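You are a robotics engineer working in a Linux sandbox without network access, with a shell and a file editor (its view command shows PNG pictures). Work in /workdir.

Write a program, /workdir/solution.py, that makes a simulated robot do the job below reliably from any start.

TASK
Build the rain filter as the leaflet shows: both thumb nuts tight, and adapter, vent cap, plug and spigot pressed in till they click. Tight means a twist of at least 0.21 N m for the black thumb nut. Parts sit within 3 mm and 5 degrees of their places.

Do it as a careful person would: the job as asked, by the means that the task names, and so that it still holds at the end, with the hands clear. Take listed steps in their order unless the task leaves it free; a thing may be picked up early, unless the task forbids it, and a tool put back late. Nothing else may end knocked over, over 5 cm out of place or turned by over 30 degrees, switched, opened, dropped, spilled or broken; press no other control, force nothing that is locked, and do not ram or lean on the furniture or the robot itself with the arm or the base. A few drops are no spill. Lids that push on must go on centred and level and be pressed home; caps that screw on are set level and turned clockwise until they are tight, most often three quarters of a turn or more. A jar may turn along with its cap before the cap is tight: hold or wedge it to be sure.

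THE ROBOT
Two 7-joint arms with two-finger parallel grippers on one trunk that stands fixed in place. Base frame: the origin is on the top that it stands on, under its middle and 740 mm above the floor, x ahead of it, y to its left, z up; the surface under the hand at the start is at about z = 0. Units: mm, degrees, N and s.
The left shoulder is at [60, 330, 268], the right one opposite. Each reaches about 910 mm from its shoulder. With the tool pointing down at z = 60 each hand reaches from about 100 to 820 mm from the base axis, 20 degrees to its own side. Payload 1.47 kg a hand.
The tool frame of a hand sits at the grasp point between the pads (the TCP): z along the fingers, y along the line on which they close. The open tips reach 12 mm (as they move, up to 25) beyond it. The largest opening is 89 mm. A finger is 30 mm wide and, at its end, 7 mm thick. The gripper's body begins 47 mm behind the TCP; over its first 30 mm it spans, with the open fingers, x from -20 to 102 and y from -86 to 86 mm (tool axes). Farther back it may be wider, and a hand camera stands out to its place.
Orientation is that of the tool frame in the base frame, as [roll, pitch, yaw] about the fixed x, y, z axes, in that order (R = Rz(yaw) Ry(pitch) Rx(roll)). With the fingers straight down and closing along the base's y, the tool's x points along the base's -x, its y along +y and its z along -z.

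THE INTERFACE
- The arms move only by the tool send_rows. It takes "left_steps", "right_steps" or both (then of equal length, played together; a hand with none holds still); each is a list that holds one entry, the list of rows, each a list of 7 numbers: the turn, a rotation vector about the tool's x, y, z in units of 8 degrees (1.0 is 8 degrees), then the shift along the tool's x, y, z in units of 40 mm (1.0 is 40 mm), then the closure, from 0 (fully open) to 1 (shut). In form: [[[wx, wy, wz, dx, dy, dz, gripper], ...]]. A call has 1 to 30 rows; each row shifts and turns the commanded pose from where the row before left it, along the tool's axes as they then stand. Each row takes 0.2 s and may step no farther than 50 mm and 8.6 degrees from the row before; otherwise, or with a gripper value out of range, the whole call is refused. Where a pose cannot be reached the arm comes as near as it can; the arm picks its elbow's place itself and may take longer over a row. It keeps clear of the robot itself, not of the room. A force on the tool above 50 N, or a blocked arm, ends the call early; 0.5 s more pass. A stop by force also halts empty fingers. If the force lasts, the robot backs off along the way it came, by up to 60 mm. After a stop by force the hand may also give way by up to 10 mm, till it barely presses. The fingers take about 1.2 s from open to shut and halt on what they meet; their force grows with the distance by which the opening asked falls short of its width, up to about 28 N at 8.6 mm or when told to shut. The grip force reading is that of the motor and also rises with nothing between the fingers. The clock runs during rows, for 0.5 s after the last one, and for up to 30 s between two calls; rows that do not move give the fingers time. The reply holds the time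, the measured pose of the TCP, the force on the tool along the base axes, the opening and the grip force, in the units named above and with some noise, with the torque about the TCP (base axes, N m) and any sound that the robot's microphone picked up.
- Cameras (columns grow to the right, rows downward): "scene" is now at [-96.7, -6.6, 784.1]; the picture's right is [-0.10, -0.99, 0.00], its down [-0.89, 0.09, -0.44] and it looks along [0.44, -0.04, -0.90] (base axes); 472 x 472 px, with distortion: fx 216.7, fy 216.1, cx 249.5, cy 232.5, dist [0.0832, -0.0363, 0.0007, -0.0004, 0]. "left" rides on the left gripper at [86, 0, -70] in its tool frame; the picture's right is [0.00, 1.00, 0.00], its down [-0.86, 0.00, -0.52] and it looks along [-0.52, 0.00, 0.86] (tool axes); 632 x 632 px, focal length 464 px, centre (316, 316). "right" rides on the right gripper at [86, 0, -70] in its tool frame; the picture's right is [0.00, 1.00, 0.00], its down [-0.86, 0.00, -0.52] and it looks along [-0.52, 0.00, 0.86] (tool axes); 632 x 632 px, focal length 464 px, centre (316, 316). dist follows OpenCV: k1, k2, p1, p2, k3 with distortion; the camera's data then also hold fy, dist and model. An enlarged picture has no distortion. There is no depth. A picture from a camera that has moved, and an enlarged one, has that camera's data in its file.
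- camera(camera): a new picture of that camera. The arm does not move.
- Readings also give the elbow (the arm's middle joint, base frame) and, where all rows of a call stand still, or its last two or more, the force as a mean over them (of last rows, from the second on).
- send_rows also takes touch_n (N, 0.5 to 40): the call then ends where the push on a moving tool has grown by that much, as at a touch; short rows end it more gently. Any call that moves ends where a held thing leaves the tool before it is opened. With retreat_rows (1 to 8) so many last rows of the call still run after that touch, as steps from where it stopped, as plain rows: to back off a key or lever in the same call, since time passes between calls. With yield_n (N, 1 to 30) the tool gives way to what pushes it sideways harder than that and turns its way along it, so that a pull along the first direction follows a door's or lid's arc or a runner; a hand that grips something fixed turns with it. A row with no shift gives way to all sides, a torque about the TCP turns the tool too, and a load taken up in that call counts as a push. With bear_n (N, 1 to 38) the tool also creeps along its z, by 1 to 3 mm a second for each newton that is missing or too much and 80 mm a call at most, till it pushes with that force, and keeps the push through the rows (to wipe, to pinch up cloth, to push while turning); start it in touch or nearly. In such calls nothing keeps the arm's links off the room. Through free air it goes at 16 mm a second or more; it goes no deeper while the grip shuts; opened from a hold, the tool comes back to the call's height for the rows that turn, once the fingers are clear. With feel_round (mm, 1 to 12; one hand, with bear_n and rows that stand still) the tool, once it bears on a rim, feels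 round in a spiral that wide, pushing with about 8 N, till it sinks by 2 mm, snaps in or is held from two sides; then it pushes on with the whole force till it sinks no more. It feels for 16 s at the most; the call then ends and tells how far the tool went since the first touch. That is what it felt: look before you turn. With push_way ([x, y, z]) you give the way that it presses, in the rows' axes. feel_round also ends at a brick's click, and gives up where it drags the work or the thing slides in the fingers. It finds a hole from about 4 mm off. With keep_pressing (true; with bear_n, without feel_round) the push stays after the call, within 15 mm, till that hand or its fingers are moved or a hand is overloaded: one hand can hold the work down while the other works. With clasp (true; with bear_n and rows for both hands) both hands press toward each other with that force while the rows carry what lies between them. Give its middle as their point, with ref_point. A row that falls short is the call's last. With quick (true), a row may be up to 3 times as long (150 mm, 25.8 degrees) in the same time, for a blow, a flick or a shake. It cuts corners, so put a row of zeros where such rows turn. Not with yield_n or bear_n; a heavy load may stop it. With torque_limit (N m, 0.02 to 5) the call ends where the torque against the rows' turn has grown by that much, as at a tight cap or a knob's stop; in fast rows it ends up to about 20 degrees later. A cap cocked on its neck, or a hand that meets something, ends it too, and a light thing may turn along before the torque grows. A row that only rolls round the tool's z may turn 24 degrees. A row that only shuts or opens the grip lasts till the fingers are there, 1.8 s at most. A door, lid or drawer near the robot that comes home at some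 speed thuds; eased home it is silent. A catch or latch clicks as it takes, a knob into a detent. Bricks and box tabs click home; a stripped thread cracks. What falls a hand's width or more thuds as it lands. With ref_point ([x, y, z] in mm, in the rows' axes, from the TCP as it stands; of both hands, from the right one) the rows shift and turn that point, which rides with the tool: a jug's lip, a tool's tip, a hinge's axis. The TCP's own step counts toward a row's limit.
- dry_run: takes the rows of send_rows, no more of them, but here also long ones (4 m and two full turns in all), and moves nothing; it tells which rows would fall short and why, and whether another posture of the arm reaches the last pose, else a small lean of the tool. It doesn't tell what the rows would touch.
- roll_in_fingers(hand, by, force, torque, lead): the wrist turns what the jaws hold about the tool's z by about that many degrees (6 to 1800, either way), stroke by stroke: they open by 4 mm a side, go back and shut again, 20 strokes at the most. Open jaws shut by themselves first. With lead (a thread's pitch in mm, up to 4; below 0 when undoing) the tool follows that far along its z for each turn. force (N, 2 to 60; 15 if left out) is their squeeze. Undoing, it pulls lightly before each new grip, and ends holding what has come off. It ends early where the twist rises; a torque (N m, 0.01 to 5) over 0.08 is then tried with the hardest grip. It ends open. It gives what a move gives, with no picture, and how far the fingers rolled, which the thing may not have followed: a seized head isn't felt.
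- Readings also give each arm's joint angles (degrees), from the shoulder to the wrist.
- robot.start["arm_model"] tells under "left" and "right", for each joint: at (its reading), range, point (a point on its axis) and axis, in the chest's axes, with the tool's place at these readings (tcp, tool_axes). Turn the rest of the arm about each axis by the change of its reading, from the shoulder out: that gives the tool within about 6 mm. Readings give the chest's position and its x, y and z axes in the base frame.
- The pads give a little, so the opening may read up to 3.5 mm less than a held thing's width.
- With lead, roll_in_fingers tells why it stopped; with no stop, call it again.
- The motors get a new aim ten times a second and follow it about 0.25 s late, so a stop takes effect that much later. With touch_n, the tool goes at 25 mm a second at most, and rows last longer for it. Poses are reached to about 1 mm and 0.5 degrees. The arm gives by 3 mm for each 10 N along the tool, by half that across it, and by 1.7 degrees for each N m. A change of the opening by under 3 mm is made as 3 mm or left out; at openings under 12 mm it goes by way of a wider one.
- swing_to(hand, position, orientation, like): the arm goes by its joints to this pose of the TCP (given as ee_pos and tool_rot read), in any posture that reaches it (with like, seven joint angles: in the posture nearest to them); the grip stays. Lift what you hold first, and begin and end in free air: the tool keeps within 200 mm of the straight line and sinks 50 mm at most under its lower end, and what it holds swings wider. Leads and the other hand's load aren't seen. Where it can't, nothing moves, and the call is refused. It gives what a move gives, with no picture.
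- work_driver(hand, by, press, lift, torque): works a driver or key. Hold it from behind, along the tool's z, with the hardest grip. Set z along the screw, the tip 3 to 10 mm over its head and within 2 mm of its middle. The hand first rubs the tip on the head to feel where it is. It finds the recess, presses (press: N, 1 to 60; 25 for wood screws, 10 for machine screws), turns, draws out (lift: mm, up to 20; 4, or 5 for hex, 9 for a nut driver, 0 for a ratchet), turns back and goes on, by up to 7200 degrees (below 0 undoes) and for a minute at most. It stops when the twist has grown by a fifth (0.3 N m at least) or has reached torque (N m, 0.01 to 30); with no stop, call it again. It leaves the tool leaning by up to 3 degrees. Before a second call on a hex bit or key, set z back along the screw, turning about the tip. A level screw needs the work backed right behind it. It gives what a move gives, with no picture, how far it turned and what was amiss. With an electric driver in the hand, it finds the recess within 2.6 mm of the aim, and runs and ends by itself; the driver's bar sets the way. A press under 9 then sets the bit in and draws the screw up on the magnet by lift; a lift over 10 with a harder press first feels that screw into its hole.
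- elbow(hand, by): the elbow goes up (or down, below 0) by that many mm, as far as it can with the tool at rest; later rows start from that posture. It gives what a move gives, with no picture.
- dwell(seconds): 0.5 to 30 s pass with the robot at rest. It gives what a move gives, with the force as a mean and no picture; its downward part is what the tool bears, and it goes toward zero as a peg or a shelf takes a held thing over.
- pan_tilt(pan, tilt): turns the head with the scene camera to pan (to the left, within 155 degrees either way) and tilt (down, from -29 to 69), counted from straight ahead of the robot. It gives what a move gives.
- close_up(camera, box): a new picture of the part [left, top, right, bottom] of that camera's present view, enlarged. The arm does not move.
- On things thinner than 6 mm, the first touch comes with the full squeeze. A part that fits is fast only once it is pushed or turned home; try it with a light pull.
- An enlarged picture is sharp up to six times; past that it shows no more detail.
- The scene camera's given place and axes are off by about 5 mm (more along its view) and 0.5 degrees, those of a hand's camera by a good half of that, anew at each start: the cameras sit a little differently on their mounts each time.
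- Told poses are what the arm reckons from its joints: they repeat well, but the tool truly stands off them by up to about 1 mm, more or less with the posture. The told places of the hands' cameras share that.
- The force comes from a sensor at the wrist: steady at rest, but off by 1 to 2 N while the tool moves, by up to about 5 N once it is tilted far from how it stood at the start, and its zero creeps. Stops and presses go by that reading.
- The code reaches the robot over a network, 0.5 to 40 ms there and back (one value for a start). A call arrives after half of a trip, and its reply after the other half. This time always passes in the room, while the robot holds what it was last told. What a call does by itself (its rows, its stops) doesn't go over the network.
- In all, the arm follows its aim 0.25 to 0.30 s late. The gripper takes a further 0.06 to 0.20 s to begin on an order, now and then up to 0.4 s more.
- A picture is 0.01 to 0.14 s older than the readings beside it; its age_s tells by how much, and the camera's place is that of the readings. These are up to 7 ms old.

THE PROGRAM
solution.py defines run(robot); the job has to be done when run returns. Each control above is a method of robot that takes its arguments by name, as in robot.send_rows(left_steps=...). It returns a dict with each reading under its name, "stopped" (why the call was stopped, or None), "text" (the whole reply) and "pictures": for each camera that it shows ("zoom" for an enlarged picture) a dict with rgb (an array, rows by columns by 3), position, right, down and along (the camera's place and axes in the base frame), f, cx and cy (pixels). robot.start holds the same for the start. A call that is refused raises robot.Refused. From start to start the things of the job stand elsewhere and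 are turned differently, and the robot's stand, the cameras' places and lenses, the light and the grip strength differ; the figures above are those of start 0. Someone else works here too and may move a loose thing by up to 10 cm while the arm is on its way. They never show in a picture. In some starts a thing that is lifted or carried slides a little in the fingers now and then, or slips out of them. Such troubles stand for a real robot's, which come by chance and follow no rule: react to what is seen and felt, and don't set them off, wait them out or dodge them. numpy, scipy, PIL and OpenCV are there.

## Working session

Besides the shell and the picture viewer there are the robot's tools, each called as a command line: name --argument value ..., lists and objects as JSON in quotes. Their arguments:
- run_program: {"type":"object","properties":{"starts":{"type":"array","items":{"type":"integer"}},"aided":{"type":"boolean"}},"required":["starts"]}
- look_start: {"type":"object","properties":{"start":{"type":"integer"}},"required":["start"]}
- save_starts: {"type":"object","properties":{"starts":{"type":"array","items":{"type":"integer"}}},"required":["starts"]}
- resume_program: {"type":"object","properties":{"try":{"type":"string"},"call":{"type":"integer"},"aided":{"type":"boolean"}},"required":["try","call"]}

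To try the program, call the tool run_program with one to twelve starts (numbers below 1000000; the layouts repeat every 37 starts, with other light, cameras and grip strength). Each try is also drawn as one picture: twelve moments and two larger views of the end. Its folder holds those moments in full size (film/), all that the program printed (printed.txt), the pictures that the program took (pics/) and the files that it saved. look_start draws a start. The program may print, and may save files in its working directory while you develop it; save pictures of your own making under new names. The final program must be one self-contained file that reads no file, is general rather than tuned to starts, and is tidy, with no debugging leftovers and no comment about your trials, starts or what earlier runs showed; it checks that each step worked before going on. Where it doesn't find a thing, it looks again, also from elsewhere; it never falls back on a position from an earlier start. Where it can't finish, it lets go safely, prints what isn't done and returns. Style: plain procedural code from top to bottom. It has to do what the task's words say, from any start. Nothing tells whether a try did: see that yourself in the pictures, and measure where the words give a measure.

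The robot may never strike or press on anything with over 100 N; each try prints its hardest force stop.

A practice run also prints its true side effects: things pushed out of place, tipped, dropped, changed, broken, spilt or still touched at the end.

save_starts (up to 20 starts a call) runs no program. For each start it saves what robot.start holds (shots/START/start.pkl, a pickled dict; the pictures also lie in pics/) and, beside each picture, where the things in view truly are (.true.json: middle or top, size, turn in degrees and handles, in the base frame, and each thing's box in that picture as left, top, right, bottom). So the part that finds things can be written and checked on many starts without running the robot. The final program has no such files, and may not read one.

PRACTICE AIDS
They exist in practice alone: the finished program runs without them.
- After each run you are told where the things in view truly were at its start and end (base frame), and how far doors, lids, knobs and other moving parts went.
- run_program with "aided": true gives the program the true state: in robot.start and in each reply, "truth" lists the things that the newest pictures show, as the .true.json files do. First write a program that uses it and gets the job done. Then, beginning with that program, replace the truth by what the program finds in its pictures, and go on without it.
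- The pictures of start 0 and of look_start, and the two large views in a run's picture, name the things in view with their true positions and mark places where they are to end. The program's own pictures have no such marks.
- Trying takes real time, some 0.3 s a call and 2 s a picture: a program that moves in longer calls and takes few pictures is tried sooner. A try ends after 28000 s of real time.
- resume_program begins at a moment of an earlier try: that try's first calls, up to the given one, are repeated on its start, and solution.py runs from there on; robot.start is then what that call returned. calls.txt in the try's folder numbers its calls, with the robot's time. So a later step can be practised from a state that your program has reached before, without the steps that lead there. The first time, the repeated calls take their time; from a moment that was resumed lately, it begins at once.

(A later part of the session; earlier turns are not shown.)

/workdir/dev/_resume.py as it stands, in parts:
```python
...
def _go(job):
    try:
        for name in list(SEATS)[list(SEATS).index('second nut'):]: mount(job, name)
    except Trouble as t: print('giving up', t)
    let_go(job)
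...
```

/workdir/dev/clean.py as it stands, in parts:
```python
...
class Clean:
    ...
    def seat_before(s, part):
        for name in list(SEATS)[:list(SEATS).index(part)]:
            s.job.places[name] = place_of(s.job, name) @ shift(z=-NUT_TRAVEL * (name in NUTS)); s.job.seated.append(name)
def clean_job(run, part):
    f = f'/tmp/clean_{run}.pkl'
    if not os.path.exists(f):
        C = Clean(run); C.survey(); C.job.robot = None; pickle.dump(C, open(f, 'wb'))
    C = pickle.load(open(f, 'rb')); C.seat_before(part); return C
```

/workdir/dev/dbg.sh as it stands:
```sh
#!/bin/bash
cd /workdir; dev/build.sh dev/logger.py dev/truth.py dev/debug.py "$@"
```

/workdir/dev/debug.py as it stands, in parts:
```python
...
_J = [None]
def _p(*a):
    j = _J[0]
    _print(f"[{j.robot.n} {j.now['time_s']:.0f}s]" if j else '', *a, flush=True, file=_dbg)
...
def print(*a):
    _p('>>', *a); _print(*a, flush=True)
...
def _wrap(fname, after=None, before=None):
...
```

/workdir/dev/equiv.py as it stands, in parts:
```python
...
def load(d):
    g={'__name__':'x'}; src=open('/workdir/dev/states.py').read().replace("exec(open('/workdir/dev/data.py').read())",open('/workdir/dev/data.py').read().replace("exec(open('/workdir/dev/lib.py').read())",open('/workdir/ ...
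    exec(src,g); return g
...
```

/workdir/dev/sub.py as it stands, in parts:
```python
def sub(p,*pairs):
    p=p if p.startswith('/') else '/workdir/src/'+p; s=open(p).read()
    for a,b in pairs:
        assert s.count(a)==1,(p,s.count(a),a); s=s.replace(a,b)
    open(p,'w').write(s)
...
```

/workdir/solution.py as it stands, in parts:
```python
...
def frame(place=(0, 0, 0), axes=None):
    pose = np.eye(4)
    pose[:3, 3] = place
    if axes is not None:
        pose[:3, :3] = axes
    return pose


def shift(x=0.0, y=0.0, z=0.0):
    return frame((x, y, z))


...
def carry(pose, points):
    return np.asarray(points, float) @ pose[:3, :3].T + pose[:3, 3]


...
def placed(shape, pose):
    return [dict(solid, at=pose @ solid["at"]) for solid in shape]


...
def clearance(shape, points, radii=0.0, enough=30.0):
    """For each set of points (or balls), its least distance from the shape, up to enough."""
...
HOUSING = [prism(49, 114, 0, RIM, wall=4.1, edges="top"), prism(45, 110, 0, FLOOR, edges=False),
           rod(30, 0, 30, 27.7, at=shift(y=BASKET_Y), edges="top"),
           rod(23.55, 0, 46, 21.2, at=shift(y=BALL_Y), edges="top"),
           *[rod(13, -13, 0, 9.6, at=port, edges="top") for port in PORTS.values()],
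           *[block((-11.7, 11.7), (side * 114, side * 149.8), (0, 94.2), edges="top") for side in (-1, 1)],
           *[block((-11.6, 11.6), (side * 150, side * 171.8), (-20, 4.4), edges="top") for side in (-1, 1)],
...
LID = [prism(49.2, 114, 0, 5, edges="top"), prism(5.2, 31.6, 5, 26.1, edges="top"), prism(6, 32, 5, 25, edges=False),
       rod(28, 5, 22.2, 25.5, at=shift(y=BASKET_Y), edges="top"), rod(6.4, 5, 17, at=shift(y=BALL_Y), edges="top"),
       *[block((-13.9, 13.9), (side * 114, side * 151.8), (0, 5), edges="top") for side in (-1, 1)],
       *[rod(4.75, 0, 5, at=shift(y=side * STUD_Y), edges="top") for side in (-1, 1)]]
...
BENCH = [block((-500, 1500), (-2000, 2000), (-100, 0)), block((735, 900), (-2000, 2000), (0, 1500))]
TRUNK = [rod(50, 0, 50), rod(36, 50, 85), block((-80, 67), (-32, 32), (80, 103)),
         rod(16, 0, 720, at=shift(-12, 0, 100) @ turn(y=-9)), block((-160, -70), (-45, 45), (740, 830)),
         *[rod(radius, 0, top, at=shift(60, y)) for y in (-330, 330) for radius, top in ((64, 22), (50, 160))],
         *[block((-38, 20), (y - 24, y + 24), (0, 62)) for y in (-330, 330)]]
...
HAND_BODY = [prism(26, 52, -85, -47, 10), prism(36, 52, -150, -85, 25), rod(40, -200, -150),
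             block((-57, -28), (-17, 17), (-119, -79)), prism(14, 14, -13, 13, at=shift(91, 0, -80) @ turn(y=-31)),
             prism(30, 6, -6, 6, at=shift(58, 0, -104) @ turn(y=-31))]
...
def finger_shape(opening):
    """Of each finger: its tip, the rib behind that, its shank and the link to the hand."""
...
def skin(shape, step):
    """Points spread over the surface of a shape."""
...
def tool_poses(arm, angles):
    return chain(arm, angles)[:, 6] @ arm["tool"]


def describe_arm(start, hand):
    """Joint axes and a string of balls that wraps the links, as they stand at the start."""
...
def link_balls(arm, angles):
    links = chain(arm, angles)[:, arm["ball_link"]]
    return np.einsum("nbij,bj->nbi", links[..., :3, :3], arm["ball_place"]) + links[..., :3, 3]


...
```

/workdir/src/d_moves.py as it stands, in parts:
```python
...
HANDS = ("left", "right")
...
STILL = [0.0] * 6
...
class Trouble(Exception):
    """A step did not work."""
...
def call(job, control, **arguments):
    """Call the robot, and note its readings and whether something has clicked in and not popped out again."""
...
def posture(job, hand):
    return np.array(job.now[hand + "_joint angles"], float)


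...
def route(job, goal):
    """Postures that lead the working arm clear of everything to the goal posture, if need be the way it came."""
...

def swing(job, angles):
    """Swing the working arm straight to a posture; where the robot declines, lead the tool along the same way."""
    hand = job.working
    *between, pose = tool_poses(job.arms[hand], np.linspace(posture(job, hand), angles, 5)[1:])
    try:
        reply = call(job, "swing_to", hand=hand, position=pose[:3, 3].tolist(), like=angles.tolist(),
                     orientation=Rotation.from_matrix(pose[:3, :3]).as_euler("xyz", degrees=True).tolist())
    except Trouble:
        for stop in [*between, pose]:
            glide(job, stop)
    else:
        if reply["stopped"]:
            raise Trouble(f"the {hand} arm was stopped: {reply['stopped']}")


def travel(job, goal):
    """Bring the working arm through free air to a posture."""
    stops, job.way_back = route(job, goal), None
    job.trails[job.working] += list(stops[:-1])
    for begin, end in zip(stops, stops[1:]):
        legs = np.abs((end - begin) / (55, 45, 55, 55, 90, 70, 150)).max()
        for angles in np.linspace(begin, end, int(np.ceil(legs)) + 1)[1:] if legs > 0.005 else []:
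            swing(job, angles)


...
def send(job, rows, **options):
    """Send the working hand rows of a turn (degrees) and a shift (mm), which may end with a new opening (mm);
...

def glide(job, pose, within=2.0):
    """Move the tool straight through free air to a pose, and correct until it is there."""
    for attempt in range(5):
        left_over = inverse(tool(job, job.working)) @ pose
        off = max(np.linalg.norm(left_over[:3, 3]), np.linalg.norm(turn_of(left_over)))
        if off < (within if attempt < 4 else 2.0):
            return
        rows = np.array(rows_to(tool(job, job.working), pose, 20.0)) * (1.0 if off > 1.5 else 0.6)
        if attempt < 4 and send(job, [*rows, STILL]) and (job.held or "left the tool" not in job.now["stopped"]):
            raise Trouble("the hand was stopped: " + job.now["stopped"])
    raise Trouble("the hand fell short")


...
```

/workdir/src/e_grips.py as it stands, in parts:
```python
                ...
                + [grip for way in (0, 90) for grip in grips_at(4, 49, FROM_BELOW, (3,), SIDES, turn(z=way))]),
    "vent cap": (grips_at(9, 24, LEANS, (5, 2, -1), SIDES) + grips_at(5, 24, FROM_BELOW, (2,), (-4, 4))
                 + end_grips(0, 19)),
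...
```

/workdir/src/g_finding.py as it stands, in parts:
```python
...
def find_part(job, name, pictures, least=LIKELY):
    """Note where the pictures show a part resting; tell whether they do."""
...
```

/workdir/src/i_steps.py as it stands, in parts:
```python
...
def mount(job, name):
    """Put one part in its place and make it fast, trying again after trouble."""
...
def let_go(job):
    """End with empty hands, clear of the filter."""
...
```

```bash
cd /workdir; ls dev; cat src/a_geometry.py | sed -n 1,209p
```

```text
_inspect.py
_resume.py
_rng.py
ba.py
ba1.py
ba1_ctool.pkl
ba1_tool.pkl
ba2.pkl
ba2.py
base0.py
both.sh
build.sh
cal0.pkl
cal0l.pkl
calib0.py
calls.py
clean.py
data.py
dbg.sh
debug.py
drops.py
equiv.py
exp1.py
exp2.py
exp3.py
exp_drop.py
exp_drop2.py
exp_drop3.py
exp_lid.py
geo.py
holdstats.py
inside.py
keep
lib.py
logger.py
mkinspect.py
mkresume.py
mkresume_clean.py
mont.py
mounts.pkl
old10.py
old_finding.py
only.py
only2.py
pics.py
plan_all.py
probe.py
probe_b.pkl
probe_rows.pkl
scores.py
slips.py
states.py
sub.py
surv.py
t1.py
t10.py
t11.py
t12.py
t13.py
t2.py
t20.py
t21.py
t22.py
t23.py
t24.py
t25.py
t26.py
t27.py
t28.py
t29.py
t3.py
t30.py
t31.py
t32.py
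t33.py
t34.py
t35.py
t36.py
t37.py
t38.py
t39.py
t4.py
t40.py
t41.py
t42.py
t43.py
t44.py
t45.py
t46.py
t47.py
t48.py
t48b.py
t49.py
t5.py
t50.py
t51.py
t52.py
t53.py
t54.py
t55.py
t56.py
t57.py
t58.py
t59.py
t6.py
t60.py
t61.py
t62.py
t63.py
t64.py
t65.py
t66.py
t7.py
t70.py
t71.py
t72.py
t73.py
t74.py
t8.py
t80.py
t9.py
truth.py
u1.py
u2.py
u3.py
u4.py
u5.py
u6.py
why.py
x1.py
x2.py
"""Builds the rain filter of the leaflet.

The hand cameras find the housing and the parts by fitting the edges of their shapes to pictures. Each part is then
taken in a grip that also suits its seat, carried there on a free way, set in by touch and pressed or screwed home.
Every step is checked by sight, force or sound, and done again if it did not work."""
from itertools import product
from types import SimpleNamespace

import cv2
import numpy as np
from numpy.linalg import inv as inverse
from scipy import ndimage
from scipy.sparse.csgraph import dijkstra
from scipy.spatial.transform import Rotation

UP = np.array([0.0, 0.0, 1.0])


# ---------------------------------------------------------------- poses (4 x 4, mm and degrees)

def frame(place=(0, 0, 0), axes=None):
    pose = np.eye(4)
    pose[:3, 3] = place
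    if axes is not None:
        pose[:3, :3] = axes
    return pose


def shift(x=0.0, y=0.0, z=0.0):
    return frame((x, y, z))


def turn(x=0.0, y=0.0, z=0.0):
    """The pose that turns by this rotation vector."""
    return frame(axes=cv2.Rodrigues(np.radians([float(x), float(y), float(z)]))[0])


def carry(pose, points):
    return np.asarray(points, float) @ pose[:3, :3].T + pose[:3, 3]


def carry_each(poses, points):
    return points @ poses[:, :3, :3].transpose(0, 2, 1) + poses[:, None, :3, 3]


def turn_of(pose):
    return np.degrees(Rotation.from_matrix(pose[:3, :3]).as_rotvec())


def nudged(pose, by):
    """The pose shifted by by[:3] and turned by by[3:], both in its own axes."""
    return pose @ shift(*by[:3]) @ turn(*by[3:])


def unit(v):
    return v / np.maximum(np.linalg.norm(v, axis=-1, keepdims=True), 1e-9)


def angle_from_up(v):
    return np.degrees(np.arccos(np.clip(v[..., 2], -1, 1)))


def read_pose(readings, hand):
    axes = Rotation.from_euler("xyz", readings[hand + "_tool_rot"], degrees=True).as_matrix()
    return frame(readings[hand + "_ee_pos"], axes)


# ---------------------------------------------------------------- shapes: lists of prisms

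def prism(half_x, half_y, low, high, corner=0.0, wall=0.0, at=None, edges=True):
    """An upright prism on a rounded rectangle; hollow if it has a wall. Edges tells which of them show in pictures."""
    at = np.eye(4) if at is None else at
    return dict(half=np.array([half_x, half_y, (high - low) / 2]), corner=corner, wall=wall,
                at=at @ shift(z=(low + high) / 2), edges=edges)


def block(xs, ys, zs, **more):
    middle = shift(np.mean(xs), np.mean(ys))
    return prism(np.ptp(xs) / 2, np.ptp(ys) / 2, min(zs), max(zs), at=middle, **more)


def rod(radius, low, high, bore=0.0, **more):
    return prism(radius, radius, low, high, radius, radius - bore if bore else 0.0, **more)


def ball(radius, at=None):
    return rod(radius, -radius, radius, at=at, edges="ball")


def placed(shape, pose):
    return [dict(solid, at=pose @ solid["at"]) for solid in shape]


def distance(shape, points):
    """Signed distance of each point from the shape."""
    points = np.asarray(points, np.float32)
    nearest = np.full(points.shape[:-1], 1e3, np.float32)
    for solid in shape:
        at = solid["at"].astype(np.float32)
        local = np.abs((points - at[:3, 3]) @ at[:3, :3]) - solid["half"].astype(np.float32)
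        x, y, z = local[..., 0] + solid["corner"], local[..., 1] + solid["corner"], local[..., 2]
        if solid["edges"] == "ball":
            nearest = np.minimum(nearest, np.sqrt(x * x + y * y + (z + solid["corner"]) ** 2) - solid["corner"])
            continue
        side = np.hypot(np.maximum(x, 0), np.maximum(y, 0)) + np.minimum(np.maximum(x, y), 0) - solid["corner"]
        if solid["wall"]:
            side = np.abs(side + solid["wall"] / 2) - solid["wall"] / 2
        away = np.hypot(np.maximum(side, 0), np.maximum(z, 0)) + np.minimum(np.maximum(side, z), 0)
        nearest = np.minimum(nearest, away)
    return nearest


def clearance(shape, points, radii=0.0, enough=30.0):
    """For each set of points (or balls), its least distance from the shape, up to enough."""
    flat = np.asarray(points, np.float32).reshape(-1, 3)
    gaps = np.full(len(flat), 1e3, np.float32)
    low, high, beyond = flat.min(0), flat.max(0), enough + np.max(radii)
    x, y, z = flat.T.copy()
    for solid in shape:
        middle, reach = solid["at"][:3, 3], np.abs(solid["at"][:3, :3]) @ solid["half"] + beyond
        if (middle + reach > low).all() and (middle - reach < high).all():
            near = np.flatnonzero((np.abs(x - float(middle[0])) < reach[0]) & (np.abs(y - float(middle[1])) < reach[1])
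                                  & (np.abs(z - float(middle[2])) < reach[2]))
            gaps[near] = np.minimum(gaps[near], distance([solid], flat[near]))
    return np.minimum((gaps.reshape(np.shape(points)[:-1]) - radii).min(-1), enough)


def loop(half_x, half_y, corner, step):
    """Points and tangents round a rounded rectangle."""
    points, tangents = [], []
    for k in range(4):
        out = np.array([np.cos(k * np.pi / 2), np.sin(k * np.pi / 2)])
        along = np.array([-out[1], out[0]])
        reach, span = ((half_x, half_y - corner), (half_y, half_x - corner))[k % 2]
        count = int(round(2 * span / step))
        for s in (np.arange(count) + 0.5) / max(count, 1) * 2 - 1:
            points.append(out * reach + along * span * s)
            tangents.append(along)
        count = int(np.ceil(corner * np.pi / 2 / step))
        for a in (np.arange(count) + 0.5) / max(count, 1) * np.pi / 2:
            points.append(out * (reach - corner + corner * np.cos(a)) + along * (span + corner * np.sin(a)))
            tangents.append(along * np.cos(a) - out * np.sin(a))
    return np.reshape(points, (-1, 2)), np.reshape(tangents, (-1, 2))


def outline(shape, eye, step):
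    """Points and tangents on the edges of a shape, and on its contours as seen from eye."""
    points, tangents = [], []
    for solid in shape:
        if not solid["edges"]:
            continue
        (half_x, half_y, half_z), corner, wall = solid["half"], solid["corner"], solid["wall"]
        seen_from = carry(inverse(solid["at"]), eye)
        own, ways = [], []
        if solid["edges"] == "ball":
            far = np.linalg.norm(seen_from)
            ring, way = loop(*[half_x * np.sqrt(1 - (half_x / far) ** 2)] * 3, step)
            across = unit(np.cross(seen_from, [0.6, 0.8, 0.0]))
            plane = np.array([across, np.cross(seen_from / far, across)])
            own, ways = [ring @ plane + seen_from * (half_x / far) ** 2], [way @ plane]
        elif solid["edges"] == "dome":
            ring, way = loop(half_x, half_y, corner, step / 2)
            above = seen_from[2] - half_z
            skyline = (((seen_from[:2] - ring) * ring).sum(1) * 0.8 / corner + above) * above < 0
            own, ways = [np.c_[ring, np.full(len(ring), half_z)][skyline]], [np.c_[way, np.zeros(len(ring))][skyline]]
        else:
            for inset in (0.0, wall) if wall else (0.0,):
                ring, way = loop(half_x - inset, half_y - inset, max(corner - inset, 0), step)
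                for z in {"top": [half_z], "bottom": [-half_z], "sides": []}.get(solid["edges"], [-half_z, half_z]):
                    own.append(np.c_[ring, np.full(len(ring), z)])
                    ways.append(np.c_[way, np.zeros(len(ring))])
            posts = []
            if corner == 0:
                posts = [(half_x * a, half_y * b) for a in (-1, 1) for b in (-1, 1)]
            elif corner == half_x == half_y and np.hypot(*seen_from[:2]) > corner:
                graze = np.arccos(corner / np.hypot(*seen_from[:2]))
                bearing = np.arctan2(seen_from[1], seen_from[0])
                posts = [(corner * np.cos(a), corner * np.sin(a)) for a in (bearing - graze, bearing + graze)]
            count = int(round(2 * half_z / step)) if solid["edges"] in (True, "sides") else 0
            for post in posts if count else []:
                own.append(np.c_[np.tile(post, (count, 1)), ((np.arange(count) + 0.5) / count * 2 - 1) * half_z])
                ways.append(np.tile(UP, (count, 1)))
        if own:
            points.append(carry(solid["at"], np.vstack(own)))
            tangents.append(np.vstack(ways) @ solid["at"][:3, :3].T)
    return np.vstack(points), np.vstack(tangents)


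def in_sight(points, eye, shape):
    """Which points the shape does not hide from eye."""
    if not len(points):
        return np.zeros(0, bool)
    middle = points.mean(0)
    line = np.linspace(middle, eye, 12)
    beam = np.linspace(np.linalg.norm(points - middle, axis=1).max(), 0, 12) + np.linalg.norm(eye - middle) / 20
    apart = np.linalg.norm(np.array([solid["at"][:3, 3] for solid in shape])[:, None] - line, axis=2) - beam
    shape = [solid for solid, gap in zip(shape, apart.min(1)) if gap < np.linalg.norm(solid["half"])]
    way = unit(eye - points)
    whole = np.linalg.norm(eye - points, axis=1)
    gone = np.full(len(points), 0.6)
    free = np.ones(len(points), bool)
    for k in range(20):
        active = np.flatnonzero(free & (gone < whole - 5))
        if not len(active):
            break
        gap = distance(shape, points[active] + way[active] * gone[active, None])
        free[active] = gap > -0.08
        gone[active] += np.maximum(gap, 0.6 + 0.25 * k)
    return free
```

```bash
cd /workdir; cat > /tmp/c1.py <<'E'
import pickle, numpy as np
exec(open('/workdir/solution.py').read())
start = pickle.load(open('/workdir/shots/19/start.pkl','rb'))
arm = describe_arm(start,'left')
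ang = np.array([-34.8, 40.7, 99.6, 156.2, -42.0, 95.1, 24.1])
at = frame([170.3,238.0,84.8], Rotation.from_euler('xyz',[-171.4,47.3,-80.5],degrees=True).as_matrix())
print(tool_poses(arm,ang)[0].round(1)); print(at.round(2))
H = placed(HOUSING, shift(260,140,0)); L = placed(LID, shift(260,140,95))
for nm,sh in (('housing',H),('lid',L),('trunk',TRUNK),('bench',BENCH)):
    for k,s in enumerate(HAND_BODY):
        print(nm,k, float(clearance(sh, carry(at, skin([s],4))[None])[0].round(1)), end=' | ')
    print('fingers', clearance(sh, carry(at, skin(finger_shape(29.3),4))[None]).round(1), 'links', clearance(sh, link_balls(arm,ang), arm['ball_radius']).round(1))
E
OMP_NUM_THREADS=1 python3 /tmp/c1.py; tail -25 runs/051_start241/calls.txt
```

```text
[[ 1.000e-01 -1.000e+00  0.000e+00  1.702e+02]
 [-7.000e-01 -1.000e-01  7.000e-01  2.383e+02]
 [-7.000e-01 -1.000e-01 -7.000e-01  8.480e+01]
 [ 0.000e+00  0.000e+00  0.000e+00  1.000e+00]]
[[ 1.100e-01 -9.900e-01  3.000e-02  1.703e+02]
 [-6.700e-01 -5.000e-02  7.400e-01  2.380e+02]
 [-7.300e-01 -1.000e-01 -6.700e-01  8.480e+01]
 [ 0.000e+00  0.000e+00  0.000e+00  1.000e+00]]
housing 0 6.300000190734863 | housing 1 25.0 | housing 2 30.0 | housing 3 30.0 | housing 4 16.799999237060547 | housing 5 27.600000381469727 | fingers [6.3] links [30.]
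lid 0 1.2999999523162842 | lid 1 20.200000762939453 | lid 2 30.0 | lid 3 30.0 | lid 4 20.5 | lid 5 28.5 | fingers [0.4] links [30.]
trunk 0 30.0 | trunk 1 30.0 | trunk 2 30.0 | trunk 3 30.0 | trunk 4 30.0 | trunk 5 30.0 | fingers [30.] links [-59.]
bench 0 30.0 | bench 1 30.0 | bench 2 30.0 | bench 3 30.0 | bench 4 30.0 | bench 5 30.0 | fingers [30.] links [30.]
369 576.1 s send_rows
370 577.1 s send_rows
371 578.0 s send_rows
372 580.4 s send_rows
373 582.3 s send_rows
374 582.3 s camera
375 584.5 s send_rows
376 586.6 s swing_to
377 587.7 s send_rows
378 588.9 s send_rows
379 590.0 s send_rows
380 591.2 s send_rows
381 592.4 s send_rows
382 593.5 s send_rows
383 594.9 s send_rows
384 597.0 s send_rows
385 599.9 s send_rows
386 601.6 s send_rows
387 603.2 s send_rows
388 605.4 s send_rows
389 607.7 s send_rows
390 609.3 s send_rows
391 610.6 s send_rows
392 610.6 s camera
393 610.7 s camera
```

```bash
cd /workdir; grep -il "refus" runs/*/printed.txt | wc -l; grep -ih "refus" runs/04[4-9]*/printed.txt | cut -c1-200 | sort | uniq -c | sort -rn | head; cat dev/mkresume_clean.py; cat dev/logger.py | head -80; for d in runs/049_* runs/050_*; do python3 - "$d" <<'E'
import sys,re
L=[l.split()[-1] for l in open(sys.argv[1]+'/calls.txt') if l.strip()]
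print(sys.argv[1], len(L), L.count('swing_to'))
E
done
```

```text
12
      2 Refused: it found no way there; nothing moved
      2 <run_path>.Trouble: swing_to was refused: it found no way there; nothing moved
      2     raise Trouble(f"{control} was refused: {refusal}")
# mkresume_clean.py RUN PIC PART Y0 [extra.py]: go on with PART in a clean try, from the call that took picture PIC
exec(open('/workdir/dev/clean.py').read())
import base64, subprocess, zlib
run,pic,part,y0=sys.argv[1],int(sys.argv[2]),sys.argv[3],float(sys.argv[4])
C=clean_job(run,'basket'); job=C.job
fix=shift(260,y0)@inverse(job.places['housing'])
job.places={k:fix@v for k,v in job.places.items()}; C.seat_before(part)
cams=[int(l.split()[0]) for l in open(f'/workdir/runs/{run}/calls.txt') if l.split()[-1]=='camera']
n=cams[sorted(C.files).index(pic)]-1
p=C.pic(pic); job.last_seen[part]=p.eye[:3,3]+p.eye[:3,2]*330
job.working='left' if 'left' in C.files[pic] else 'right'; job.mounts=dict(C.told); job.now=None
blob=base64.b64encode(zlib.compress(pickle.dumps(vars(job)))).decode()
open('/workdir/dev/_resume.py','w').write(f'''
import base64 as _b64, zlib as _zlib
def _run(robot):
    job = SimpleNamespace(**_pickle.loads(_zlib.decompress(_b64.b64decode({blob!r})))); job.robot = robot; job.now = robot.start
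    _J[0] = job; robot.n = {n}
    try:
        for name in list(SEATS)[list(SEATS).index({part!r}):]: mount(job, name)
    except Trouble as t: print('giving up', t)
    let_go(job)
''')
subprocess.run(['/workdir/dev/dbg.sh','dev/_resume.py']+sys.argv[5:])
print('resume',run,'at call',n)

import pickle as _pickle
class Logged:
    def __init__(s,robot):
        s._r=robot; s.start=robot.start; s.Refused=robot.Refused; s.n=0; s.f=open('log.pkl','wb'); s.truth=robot.start.get('truth',[])
        s.put('start',{},robot.start)
    def put(s,name,a,r):
        _pickle.dump((s.n,name,a,{k:v for k,v in r.items() if k!='pictures'}),s.f); s.f.flush()
    def __getattr__(s,name):
        def f(**a):
            s.n+=1
            try: r=getattr(s._r,name)(**a)
            except s._r.Refused as e: s.put(name,a,{'refused':str(e)}); raise
            s.put(name,a,r); s.truth=r.get('truth',s.truth); return r
        return f
runs/049_start221 616 127
runs/049_start222 627 133
runs/049_start223 643 119
runs/049_start224 577 118
runs/049_start225 674 124
runs/049_start226 580 118
runs/049_start227 649 132
runs/049_start228 961 239
runs/049_start229 639 135
runs/049_start230 575 106
runs/049_start231 614 105
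runs/049_start232 673 129
runs/050_start233 551 92
runs/050_start234 622 111
runs/050_start235 676 113
runs/050_start236 581 109
runs/050_start237 704 150
runs/050_start238 1652 614
runs/050_start239 597 120
runs/050_start240 666 139
runs/050_start241 808 162
runs/050_start242 678 151
runs/050_start243 844 173
runs/050_start244 632 115
```

```bash
cd /workdir; cat > /tmp/r.py <<'E'
import glob, pickle, numpy as np
tot=0; ref=0; dev=[]
for f in sorted(glob.glob('/workdir/runs/04[0-8]*/log.pkl')+glob.glob('/workdir/runs/03[0-9]*/log.pkl')):
    L=[]
    with open(f,'rb') as h:
        while True:
            try: L.append(pickle.load(h))
            except Exception: break
    n=r=0; notes=[]
    for i,e in enumerate(L):
        if len(e)!=4: continue
        k,name,a,rep=e
        if name=='swing_to':
            n+=1
            if 'refused' in rep:
                r+=1
                j=i+1; last=None
                while j<len(L) and j<=i+4 and L[j][1]=='send_rows': last=L[j]; j+=1
                off=np.abs(np.array(last[3][a['hand']+'_joint angles'])-a['like']).max() if last and 'refused' not in last[3] else None
                notes.append((k,None if off is None else round(off), rep['refused'][:30], L[j][1] if j<len(L) else None))
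            elif not rep['stopped']:
                dev.append(np.abs(np.array(rep[a['hand']+'_joint angles'])-a['like']).max())
    tot+=n; ref+=r
    if r: print(f.split('/')[-2], n, r, notes[:6])
print(tot,ref,np.percentile(dev,[50,90,99,99.9,100]))
E
python3 /tmp/r.py | cut -c1-330
```

```text
037_start113 975 2 [(1122, 19, 'it found no way there; nothing', 'send_rows'), (1325, 91, 'it found no way there; nothing', 'send_rows')]
046_start185 324 1 [(892, 116, 'it found no way there; nothing', 'send_rows')]
046_start188 194 1 [(712, 1, 'it found no way there; nothing', 'swing_to')]
046_start210 153 1 [(277, 35, 'it found no way there; nothing', 'camera')]
046_start214 359 2 [(201, 17, 'it found no way there; nothing', 'send_rows'), (210, 18, 'it found no way there; nothing', 'send_rows')]
048_start185 50 1 [(759, 45, 'it found no way there; nothing', None)]
8752 8 [ 1.45201219  5.05232992 16.47058588 25.40083524 28.00203576]
```

```bash
cd /workdir; cat > /tmp/e.py <<'E'
exec(open('/workdir/dev/sub.py').read())
sub('d_moves.py',
('''    """Swing the working arm straight to a posture; where the robot declines, lead the tool along the same way."""
    hand = job.working
    *between, pose = tool_poses(job.arms[hand], np.linspace(posture(job, hand), angles, 5)[1:])
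    try:
        reply = call(job, "swing_to", hand=hand, position=pose[:3, 3].tolist(), like=angles.tolist(),
                     orientation=Rotation.from_matrix(pose[:3, :3]).as_euler("xyz", degrees=True).tolist())
    except Trouble:
        for stop in [*between, pose]:
            glide(job, stop)
    else:
        if reply["stopped"]:
            raise Trouble(f"the {hand} arm was stopped: {reply['stopped']}")
''','''    """Swing the working arm straight to a posture, and tell whether the robot has done so. Where it declines, lead
    the tool gently along the same way; the arm then picks its own posture."""
    hand = job.working
    poses = tool_poses(job.arms[hand], np.linspace(posture(job, hand), angles, 5))
    try:
        reply = call(job, "swing_to", hand=hand, position=poses[-1, :3, 3].tolist(), like=angles.tolist(),
                     orientation=Rotation.from_matrix(poses[-1, :3, :3]).as_euler("xyz", degrees=True).tolist())
    except Trouble:
        for before, pose in zip(poses, poses[1:]):
            job.way_back = before
            glide(job, pose, touch_n=15)
        job.way_back = None
        return False
    if reply["stopped"]:
        raise Trouble(f"the {hand} arm was stopped: {reply['stopped']}")
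    return True
'''),
('''    """Bring the working arm through free air to a posture."""
    stops, job.way_back = route(job, goal), None
''','''    """Bring the working arm through free air to a posture. Where it strays from its postures, find a way back."""
    stops, job.way_back, as_planned = route(job, goal), None, True
'''),
('''            swing(job, angles)

''','''            for stop in [angles] if as_planned else route(job, angles)[1:]:
                as_planned = swing(job, stop)

'''),
('def glide(job, pose, within=2.0):','def glide(job, pose, within=2.0, **options):'),
('''        if attempt < 4 and send(job, [*rows, STILL]) and (job.held or "left the tool" not in job.now["stopped"]):
''','''        stopped = attempt < 4 and send(job, [*rows, STILL], **options)
        if stopped and (job.held or "left the tool" not in job.now["stopped"]):
'''))
E
python3 /tmp/e.py; diff src/d_moves.py dev/keep/src_ctx14/d_moves.py; grep -n "swing(" src/*.py; awk 'length>120' src/*.py; cat dev/dbg.sh; cat dev/clean.py; cat dev/debug.py | head -80
```

```text
172,173c172
<     """Swing the working arm straight to a posture, and tell whether the robot has done so. Where it declines, lead
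<     the tool gently along the same way; the arm then picks its own posture."""
---
>     """Swing the working arm straight to a posture; where the robot declines, lead the tool along the same way."""
175c174
<     poses = tool_poses(job.arms[hand], np.linspace(posture(job, hand), angles, 5))
---
>     *between, pose = tool_poses(job.arms[hand], np.linspace(posture(job, hand), angles, 5)[1:])
177,178c176,177
<         reply = call(job, "swing_to", hand=hand, position=poses[-1, :3, 3].tolist(), like=angles.tolist(),
<                      orientation=Rotation.from_matrix(poses[-1, :3, :3]).as_euler("xyz", degrees=True).tolist())
---
>         reply = call(job, "swing_to", hand=hand, position=pose[:3, 3].tolist(), like=angles.tolist(),
>                      orientation=Rotation.from_matrix(pose[:3, :3]).as_euler("xyz", degrees=True).tolist())
180,187c179,183
<         for before, pose in zip(poses, poses[1:]):
<             job.way_back = before
<             glide(job, pose, touch_n=15)
<         job.way_back = None
<         return False
<     if reply["stopped"]:
<         raise Trouble(f"the {hand} arm was stopped: {reply['stopped']}")
<     return True
---
>         for stop in [*between, pose]:
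>             glide(job, stop)
>     else:
>         if reply["stopped"]:
>             raise Trouble(f"the {hand} arm was stopped: {reply['stopped']}")
191,192c187,188
<     """Bring the working arm through free air to a posture. Where it strays from its postures, find a way back."""
<     stops, job.way_back, as_planned = route(job, goal), None, True
---
>     """Bring the working arm through free air to a posture."""
>     stops, job.way_back = route(job, goal), None
197,198c193
<             for stop in [angles] if as_planned else route(job, angles)[1:]:
<                 as_planned = swing(job, stop)
---
>             swing(job, angles)
234c229
< def glide(job, pose, within=2.0, **options):
---
> def glide(job, pose, within=2.0):
242,243c237
<         stopped = attempt < 4 and send(job, [*rows, STILL], **options)
<         if stopped and (job.held or "left the tool" not in job.now["stopped"]):
---
>         if attempt < 4 and send(job, [*rows, STILL]) and (job.held or "left the tool" not in job.now["stopped"]):
src/d_moves.py:171:def swing(job, angles):
src/d_moves.py:198:                as_planned = swing(job, stop)
#!/bin/bash
cd /workdir; dev/build.sh dev/logger.py dev/truth.py dev/debug.py "$@"
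exec(open('/workdir/dev/data.py').read())
np.set_printoptions(precision=1,suppress=True,linewidth=170)
class Clean:
    """A try of the clean build, from its pictures alone."""
    def __init__(s, run):
        k = int(run.split('start')[1]); start = start_of(k)
        s.files = {int(os.path.basename(f).split('_')[0]): f for f in glob.glob(f'/workdir/runs/{run}/pics/*.png') if not os.path.basename(f).startswith('000_')}
        s.job = job = new_job(SimpleNamespace(start=start)); s.told = dict(job.mounts)
        for hand in HANDS:
            ns = sorted(n for n, f in s.files.items() if hand in f)[:3]
            sights = [(picture_from(shot_of(s.files[n]), job.mounts[hand], []), pad_shape(w), finger_shape(w)[1::4]) for n, w in zip(ns, (15, 50, OPEN))]
            rough = fit(sights, frame(), (3, 3, 4, 0.3, 0.3, 0.3), 36)[0]
            fits = [fit(sights, shift(*rough[:2, 3], along), (2, 2, 2, 0.3, 0.3, 0.3), 16) for along in range(-15, 16, 3)]
            pose, share = max(fits, key=lambda found: found[1]); job.mounts[hand] = inverse(pose) @ job.mounts[hand]
        s.first = [sorted(n for n, f in s.files.items() if hand in f)[i] for hand in HANDS for i in (3, 4)]
    def pic(s, n, opening=OPEN):
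        shot = shot_of(s.files[n]); hand = 'left' if 'left' in s.files[n] else 'right'
        at = camera_pose(shot) @ inverse(s.told[hand])
        p = picture_from(shot, at @ s.job.mounts[hand], placed(finger_shape(opening), at)); p.shot = shot; return p
    def survey(s):
        job = s.job; pics = [s.pic(n) for n in s.first]; job.places['anything'] = frame()
        assert find_fixture(job, 'housing', pics, shift(290), (120, 600))
        for name, (middle, reach) in SURROUNDINGS.items(): assert find_fixture(job, name, pics, job.places['housing'] @ middle, reach), name
        del job.places['anything']
        job.places['stand'] = shift(z=-STAND_TOP) @ job.places['lid']; job.places['neighbours'] = job.places['verge'] = job.places['housing']
        return job
    def seat_before(s, part):
        for name in list(SEATS)[:list(SEATS).index(part)]:
            s.job.places[name] = place_of(s.job, name) @ shift(z=-NUT_TRAVEL * (name in NUTS)); s.job.seated.append(name)
def clean_job(run, part):
    f = f'/tmp/clean_{run}.pkl'
    if not os.path.exists(f):
        C = Clean(run); C.survey(); C.job.robot = None; pickle.dump(C, open(f, 'wb'))
    C = pickle.load(open(f, 'rb')); C.seat_before(part); return C

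import time as _time, copy as _copy, os as _os, traceback as _tb
np.set_printoptions(precision=1, suppress=True, linewidth=160)
_J = [None]
def _p(*a):
    j = _J[0]
    _print(f"[{j.robot.n} {j.now['time_s']:.0f}s]" if j else '', *a, flush=True, file=_dbg)
import builtins as _b
_print, _dbg = _b.print, open('debug.txt', 'w')
def print(*a):
    _p('>>', *a); _print(*a, flush=True)
def _true(job, name, near):
    best = None
    for t in job.robot.truth:
        if TRUE.get(t['name']) == (name if name not in NUTS else 'first nut'):
            d = np.linalg.norm(np.array(t['centre']) - near)
            if best is None or d < best[0]: best = (d, t)
def _err(job, name, pose):
    if name not in MID: return ''
    c = carry(pose, [0, 0, MID[name]]); t = _true(job, name, c)
    if not t: return f'at {c}'
    return f"at {c} err {c - np.array(t['centre'])} tilt {np.degrees(np.arccos(np.clip(pose[2,2],-1,1))):.0f}/{t['tilt']:.0f}"
def _wrap(fname, after=None, before=None):
    f = globals()[fname]
    def g(*a, **k):
        if hasattr(a[0], 'robot'): _J[0] = a[0]
        if before: before(*a, **k)
        t = _time.process_time()
        try: r = f(*a, **k)
        except Trouble as e:
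            _p(f'  !! {fname}: {e}'); raise
        if after: after(r, _time.process_time() - t, *a, **k)
        return r
    globals()[fname] = g
def _dump(job, tag):
    d = {k: v for k, v in vars(job).items() if k not in ('robot',)}
    d['now'] = {k: v for k, v in job.now.items() if k != 'pictures'}
    _pickle.dump((job.robot.n, tag, d), _states); _states.flush()
_states = open('states.pkl', 'wb')
_S = SimpleNamespace(fit=0, match=[], rate=[])
_wrap('fit', lambda r, t, *a, **k: setattr(_S, 'fit', r[1]))
_wrap('match', lambda r, t, *a, **k: _S.match.append(r[1]))
_wrap('rate', lambda r, t, *a, **k: _S.rate.append(r.worth))
def _fresh(*a, **k): _S.match, _S.rate = [0], [0]
_wrap('find_part', lambda r, t, job, name, pics, *a: _p(f'  find {name} n={len(pics)} {max(_S.rate):.2f} {t:.1f}s', _err(job, name, job.places[name]) if r else 'NONE'), _fresh)
_wrap('find_fixture', lambda r, t, job, name, *a: _p(f'  fixture {name} {_S.fit:.2f} {t:.1f}s', (job.places[name][:3, 3], round(heading(job.places[name][:3, 0]), 1)) if r else 'NONE'))
_wrap('calibrate', lambda r, t, job: _p('  calibrated', job.working, job.working in job.calibrated, job.mounts[job.working][:3, 3]))
_wrap('mount', None, lambda job, name: (_p('== MOUNT', name), _dump(job, name)))
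_wrap('look', None, lambda job: _dump(job, 'look'))
_wrap('plan_fetch', lambda r, t, job, name: _p(f'  plan {r[0]} {r[1].take.hand} lean {lean_of(r[1].grip)} span {r[1].grip.span} open {r[1].take.opening:.0f} cost {r[1].cost:.1f} staged {r[2] is not None} {t:.1f}s') if r else _p(f'  no plan {t:.1f}s'))
_wrap('take', lambda r, t, job, name, plan: _p(f'  took w={width(job, job.working)}', _err(job, name, tool(job, job.working) @ job.held.pose)))
_wrap('check_hold', lambda r, t, job, pic: _p(f'  hold {_S.match[1]:.2f}/{max(_S.match):.2f}', _err(job, job.held.name, tool(job, job.working) @ job.held.pose)), _fresh)
_wrap('check_housing', lambda r, t, job, pic: _p(f'  housing {_S.fit:.2f}', job.places['housing'][:3, 3], f"{heading(job.places['housing'][:3, 0]):.2f}"))
_wrap('feel_toward', lambda r, t, job, *a, **k: _p(f'  feel short {r:.1f} F', force(job, job.working), job.now.get('heard') or ''))
_wrap('check_seat', lambda r, t, job, name, *a: _p('  seat', np.round(_S.match[1:], 2).tolist(), _err(job, name, job.places[name])), _fresh)
_wrap('push_home', lambda r, t, job, way, unl, far: _p(f'  PUSH clicked {job.clicked} F', force(job, job.working) - unl, job.now['stopped'] or ''))
_wrap('drag', None, lambda job, name: _p('  drag', name)); _wrap('put'); _wrap('press'); _wrap('screw'); _wrap('search', None, lambda job, name: _p('  search', name))
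_run = run
def run(robot):
    try: _run(Logged(robot))
    except Exception: print(_tb.format_exc()); raise
    _p('END')
```

```bash
cd /workdir; cat src/h_looking.py; sed -n 1,306p src/g_finding.py | grep -n "^def " ; cat dev/build.sh
```

```text
# ---------------------------------------------------------------- looking about

def camera_pose(shot):
    return frame(shot["position"], np.transpose([shot["right"], shot["down"], shot["along"]]))


def snap(job):
    return call(job, "camera", camera=job.working)["pictures"][job.working]


def look(job):
    """A picture by the working hand's camera."""
    hand = job.working
    robot = placed(finger_shape(width(job, hand)), tool(job, hand))
    for side, arm in job.arms.items():
        balls = zip(arm["ball_link"], arm["ball_radius"], link_balls(arm, posture(job, side))[0])
        robot += [ball(radius, frame(place)) for link, radius, place in balls if link < 4]
    return picture_from(snap(job), tool(job, hand) @ job.mounts[hand], robot)


def calibrate(job):
    """Correct the working camera's place on its hand by where the finger tips show at three openings."""
    hand, sights = job.working, []
    for opening in (15, 50, OPEN):
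        set_grip(job, opening)
        ribs = finger_shape(width(job, hand))[1::4]
        sights.append((picture_from(snap(job), job.mounts[hand], []), pad_shape(width(job, hand)), ribs))
    rough = fit(sights, frame(), (3, 3, 4, 0.3, 0.3, 0.3), 36)[0]
    fits = [fit(sights, shift(*rough[:2, 3], along), (2, 2, 2, 0.3, 0.3, 0.3), 16) for along in range(-15, 16, 3)]
    pose, share = max(fits, key=lambda found: found[1])
    if share > 0.42:
        job.mounts[hand] = inverse(pose) @ job.mounts[hand]
        job.calibrated.add(hand)


def view(job, target, far, hands=HANDS, tilt=0.0, bearing=0.0):
    """Bring a camera to look at a point, from above or tilted toward a bearing; give its picture, if any, in a list."""
    wanted = (turn(z=bearing) @ turn(y=tilt))[:3, 2]
    ways = [turn()] + [spin @ turn(y=lean) for lean in (15, 30, 45) for spin in spins(8)]
    aims = np.array([frame(target) @ way @ spin @ turn(x=180) @ shift(z=-far) for way in ways for spin in spins(8)])
    options = []
    for hand in hands:
        poses = aims @ inverse(job.mounts[hand] @ turn(x=10))
        obstacles = room(job) + arm_shape(job, other(hand), PARKED)
        angles, costs = reach(job, hand, poses, obstacles)
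        costs += (np.degrees(np.arccos(np.clip(-aims[:, :3, 2] @ wanted, -1, 1))) / 12) ** 2 + (hand != job.working) * 2
        costs += np.abs((angles - posture(job, hand)) * JOINT_WEIGHT).max(1) / 40
        costs[clearance(obstacles, carry_each(poses, hand_points(OPEN, 10))) < 20] = np.inf
        options += [(costs[k], hand, angles[k]) for k in np.argsort(costs)[:3] if np.isfinite(costs[k])]
    for cost, hand, angles in sorted(options, key=lambda option: option[0]):
        try:
            work_with(job, hand)
            travel(job, angles)
        except Trouble as trouble:
            print("trying another view:", trouble)
            continue
        if hand not in job.calibrated:
            calibrate(job)
        set_grip(job, OPEN)
        return [look(job)]
    return []


def view_bench(job, tilt=0.0, bearing=0.0):
    """Pictures of the bench all round the housing."""
    spots = [(x * way, y, 0) for y, way in ((210, 1), (-50, -1), (-320, 1)) for x in (195, 0, -195)]
    return [picture for spot in spots
            for picture in view(job, carry(job.places["housing"] @ shift(35), spot), 400, tilt=tilt, bearing=bearing)]


def survey(job):
    """Find the housing, what stands round it and the parts."""
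    job.places["anything"], pictures = frame(), []
    for ahead in (330, 430, 230):
        for hand, side in (("right", -1), ("left", 1)):
            for y in (450, 150):
                pictures += view(job, (ahead, side * y, 0), 560, [hand])
        if "housing" in job.places or find_fixture(job, "housing", pictures, shift(290), (120, 600)):
            if all(name in job.places or find_fixture(job, name, pictures, job.places["housing"] @ middle, reach)
                   for name, (middle, reach) in SURROUNDINGS.items()):
                break
    else:
        raise Trouble("the housing and the things round it were not found")
    del job.places["anything"]
    job.places["stand"] = shift(z=-STAND_TOP) @ job.places["lid"]
    job.places["neighbours"] = job.places["verge"] = job.places["housing"]
    pictures = view_bench(job)
    for name in COLOURS:
        if name != "lid":
            find_part(job, name, pictures)


def search(job, name):
    """Look for a part from all sides of where it was last, then all over the bench and round the likeliest spots.
    At first only a good match counts."""
    def found_round(spot, least):
        pictures = [picture for tilt, bearing in ((0, 0), (33, 180), (33, 60), (33, -60))
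                    for picture in view(job, spot * (1, 1, 0), 330, tilt=tilt, bearing=bearing)]
        return pictures and find_part(job, name, pictures, least)

    if name in job.last_seen and found_round(job.last_seen[name], 0.38):
        return
    for tilt, bearing, least in ((0, 0, 0.33), (30, 90, LIKELY), (30, -90, LIKELY)):
        if pictures := view_bench(job, tilt, bearing):
            spots = likely_spots(job, name, pictures)[:2]
            if find_part(job, name, pictures, least + 0.05) or any(found_round(spot, least) for spot in spots):
                return
    raise Missing("it is nowhere to be seen")
22:def resting(name, tipped, count, span=360):
40:def likeness(rgb, name):
50:def whiteness(rgb):
54:def place_of(job, name):
59:def hiders(job, picture, *names):
67:def shown(job, picture, name, points):
73:def match(job, name, pictures, pose, spread, axes=None):
92:def stands_out(pictures, pose):
101:def match_resting(job, name, pictures, pose):
117:def lone_patches(image, narrow, long):
124:def blob_image(picture, name, size):
137:def likely_spots(job, name, pictures):
162:def best_pictures(job, name, pictures, pose):
170:def settled(name, pose):
180:def agreement(picture, layers, seen, spread):
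192:def tumbled(job, name, pictures, spot):
229:def fallen_lid(job, pictures):
239:def guesses(job, name, pictures, before):
270:def rate(job, name, pictures, pose, gain):
279:def find_part(job, name, pictures, least=LIKELY):
298:def find_fixture(job, name, pictures, middle, reach):
#!/bin/bash
# build.sh [extra files]: solution.py from src and the extras
cd /workdir; cat src/*.py "$@" > solution.py; python3 -m py_compile solution.py && wc -l solution.py
```

```bash
cd /workdir; dev/build.sh; cat > /tmp/mk.py <<'E'
exec(open('/workdir/dev/clean.py').read())
import base64, subprocess, zlib
run,pic,part,y0='050_start241',404,'first nut',140.
C=clean_job(run,'basket'); job=C.job
ns=sorted(C.files); k=ns.index(max(C.first))
pics=[C.pic(n) for n in ns[k+1:k+10]]
for name in ('second nut','adapter','vent cap','plug','spigot'):
    print(name, find_part(job,name,pics), job.places.get(name,frame())[:3,3])
job.places.pop('second nut',None)
C.seat_before(part)
print(job.places['housing'][:3,3])
print(find_part(job,part,[C.pic(404,45),C.pic(407,45)]), job.places.get(part))
cams=[int(l.split()[0]) for l in open(f'/workdir/runs/{run}/calls.txt') if l.split()[-1]=='camera']
n=cams[sorted(C.files).index(pic)]-1
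job.working='left'; job.calibrated=set(HANDS); job.now=None; job.openings['left']=45
blob=base64.b64encode(zlib.compress(pickle.dumps(vars(job)))).decode()
open('/workdir/dev/_resume.py','w').write(f'''
import base64 as _b64, zlib as _zlib
_wrap('swing', lambda r, t, job, angles: r or _p('  FALLBACK off', posture(job, job.working) - angles))
_wrap('route', lambda r, t, job, goal: _p('  route', len(r)))
def _run(robot):
    job = SimpleNamespace(**_pickle.loads(_zlib.decompress(_b64.b64decode({blob!r})))); job.robot = robot; job.now = robot.start
    _J[0] = job; robot.n = {n}
    try:
        mount(job, {part!r})
    except Trouble as t: print('giving up', t)
    let_go(job)
''')
subprocess.run(['/workdir/dev/dbg.sh','dev/_resume.py'])
print('resume',run,'at call',n)
E
OMP_NUM_THREADS=1 python3 /tmp/mk.py
```

```text
1982 solution.py
Traceback (most recent call last):
  File "/tmp/mk.py", line 4, in <module>
    C=clean_job(run,'basket'); job=C.job
  File "<string>", line 33, in clean_job
  File "<string>", line 6, in __init__
  File "<string>", line 4, in start_of
FileNotFoundError: [Errno 2] No such file or directory: '/workdir/shots/241/start.pkl'
```

save_starts --starts '[241]'

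```text
shots/241: start.pkl, pics/000_scene.true.json, pics/000_right.true.json, pics/000_left.true.json
```

```bash
cd /workdir; time OMP_NUM_THREADS=1 python3 /tmp/mk.py
```

```text
2101 solution.py
second nut True [ 400.4 -195.2    8. ]
adapter True [184.8 404.5  -0. ]
vent cap True [249.5 -32.9   4.4]
plug True [ 249.9 -116.3   20.8]
spigot True [ 247.6 -165.7   20.9]
[261.1 137.   -0. ]
True [[  1.    0.   -0.  161.4]
 [  0.   -1.   -0.  100.4]
 [ -0.    0.   -1.   16. ]
 [  0.    0.    0.    1. ]]
resume 050_start241 at call 363
real	0m25.577s
user	0m23.607s
sys	0m1.020s
```

resume_program --try "050_start241" --call 363

```text
start 241: the program ran to its end; ended at 939 s after 191 calls; force stops 0; side effects: none; picture: runs/053_start241/film.png
truly, at the start (base frame, mm): weir plate middle [365.0, 400.0, 44.0], turned -90.0 degrees; coarse screen middle [365.0, 358.0, 44.0], turned -90.0 degrees; fine screen middle [365.0, 442.0, 44.0], turned -90.0 degrees; leaf basket middle [121.0, 107.0, 36.0], turned 174.0 degrees; float ball middle [459.0, 181.0, 18.0], turned 143.0 degrees; filter lid middle [390.0, 140.0, 64.0], turned -90.0 degrees; black thumb nut middle [399.0, -193.0, 16.0], turned 86.0 degrees; black thumb nut middle [478.0, -35.0, 8.0], turned 50.0 degrees; downspout adapter middle [184.0, 407.0, 22.0], turned -61.0 degrees; vent cap middle [246.0, -32.0, 13.0], turned 46.0 degrees; drain plug middle [244.0, -115.0, 21.0], turned -85.0 degrees; hose spigot middle [233.0, -164.0, 25.0], turned -90.0 degrees; filter leaflet middle [628.0, 102.0, 133.0], turned -92.0 degrees
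truly, at the end (base frame, mm): leaf basket middle [260.0, 213.0, 56.0], turned 158.0 degrees; filter lid middle [260.0, 139.0, 109.0], turned -90.0 degrees; black thumb nut middle [260.0, 278.0, 108.0], turned -79.0 degrees; black thumb nut middle [497.0, -41.0, 8.0], turned 53.0 degrees; downspout adapter middle [184.0, 407.0, 22.0], turned -61.0 degrees; vent cap middle [246.0, -32.0, 13.0], turned 46.0 degrees; drain plug middle [244.0, -115.0, 21.0], turned -85.0 degrees; hose spigot middle [233.0, -164.0, 25.0], turned -90.0 degrees
first nut: no free way for the left arm
first nut: this grip does not suit its place
```

```bash
cd /workdir; cat runs/053_start241/debug.txt | cut -c1-200
```

```text
[363 571s] == MOUNT first nut
[363 571s]   plan first nut left lean 115 span 29.4 open 51 cost 25.5 staged True 14.5s
[363 571s]   route 2
[366 587s]   find first nut n=1 0.63 0.2s at [159.8 100.5   8. ]
[368 589s]   find first nut n=2 0.62 0.4s at [159.6 100.5   8. ]
[373 595s]   feel short 0.7 F [-1.7 -0.7 -1.1] 
[376 600s]   took w=29.6 at [160.1 100.5  78.9]
[376 600s]   !! route: no free way for the left arm
[376 600s]   !! put: no free way for the left arm
[376 600s] >> first nut: no free way for the left arm
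[376 600s]   !! put: this grip does not suit its place
[376 600s] >> first nut: this grip does not suit its place
[376 600s]   route 3
[381 612s]   FALLBACK off [-31.9  17.6  24.4  -2.3 -18.8  13.3  14.7]
[381 612s]   route 2
[386 618s]   FALLBACK off [-50.6  39.7  39.7  -4.1 -27.5  31.3  19.5]
[388 619s]   hold 0.49/0.52 at [159.1 100.3  63.5]
[390 621s]   hold 0.51/0.54 at [159.4 100.5  39.9]
[396 629s]   feel short 4.1 F [-2.2 -0.9  0.4] 
[398 633s]   plan first nut left lean 115 span 29.4 open 51 cost 29.5 staged True 15.9s
[398 633s]   route 2
[403 653s]   FALLBACK off [-33.7  16.7  26.6  -2.4 -17.2  12.9  13. ]
[405 654s]   find first nut n=1 0.63 0.2s at [160.  100.1   8. ]
[407 655s]   find first nut n=2 0.62 0.5s at [160.  100.2   8. ]
[409 659s]   feel short 0.0 F [-1.9 -0.8 -1. ] 
[412 663s]   took w=29.6 at [160.2 100.   77.6]
[412 663s]   route 5
[418 678s]   FALLBACK off [-18.3   3.6  16.4  -0.6  -2.    5.2   1.6]
[418 678s]   route 2
[423 686s]   FALLBACK off [-29.2  18.7  29.3  -2.1  -7.7  13.7   9.2]
[423 686s]   route 2
[428 693s]   FALLBACK off [-112.    34.4  118.7   -1.5   -9.9    8.7   13.8]
[428 693s]   route 2
[433 706s]   FALLBACK off [-128.8   52.1  144.2   -0.1  -13.6    1.7   17.9]
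[433 706s]   route 2
[438 722s]   FALLBACK off [-136.3    9.7  138.    -0.2   -4.3    1.3    3.5]
[438 722s]   route 2
[443 738s]   FALLBACK off [-150.8  -31.5  150.7    1.7   15.4   -4.8  -10.5]
[444 738s]   hold 0.40/0.43 at [460.7 -24.   69.2]
[449 744s]   hold 0.43/0.46 at [461.  -23.8  46.3]
[455 753s]   feel short 4.7 F [-0.1 -0.8 -0.2] 
[457 755s]   plan first nut left lean 65 span 29.4 open 51 cost 12.8 staged False 4.1s
[457 755s]   route 2
[461 764s]   find first nut n=1 0.55 0.1s at [460.4 -22.6  14.5]
[463 766s]   find first nut n=2 0.52 0.3s at [460.7 -22.6  14.5]
[468 772s]   feel short -0.6 F [ 0.4 -0.4 -0.1] 
[471 775s]   took w=29.3 at [460.7 -22.7  85.5]
[471 775s]   route 3
[475 781s]   hold 0.37/0.41 at [261.7 275.4 150.4]
[475 781s]   housing 0.44 [260.7 137.1  -0. ] -0.23
[477 783s]   hold 0.36/0.39 at [260.2 274.6 129.1]
[477 783s]   housing 0.33 [260.5 137.   -0. ] -0.22
[483 790s]   feel short 11.8 F [-3.  0.  0.] 
[488 800s]   housing 0.33 [260.1 137.1  -0. ] -0.24
[488 800s]   seat [0.36] at [260.6 275.1 115.5]
[488 800s]   route 2
[491 805s]   route 3
[498 814s]   housing 0.50 [259.8 137.5  -0. ] -0.23
[500 818s]   feel short -0.6 F [-0.2  0.   0. ] 
[548 927s]   housing 0.46 [259.8 137.9  -0. ] -0.23
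[548 927s]   seat [0.46] at [260.3 275.9 108. ]
[548 927s]   route 3
[554 939s] END
```

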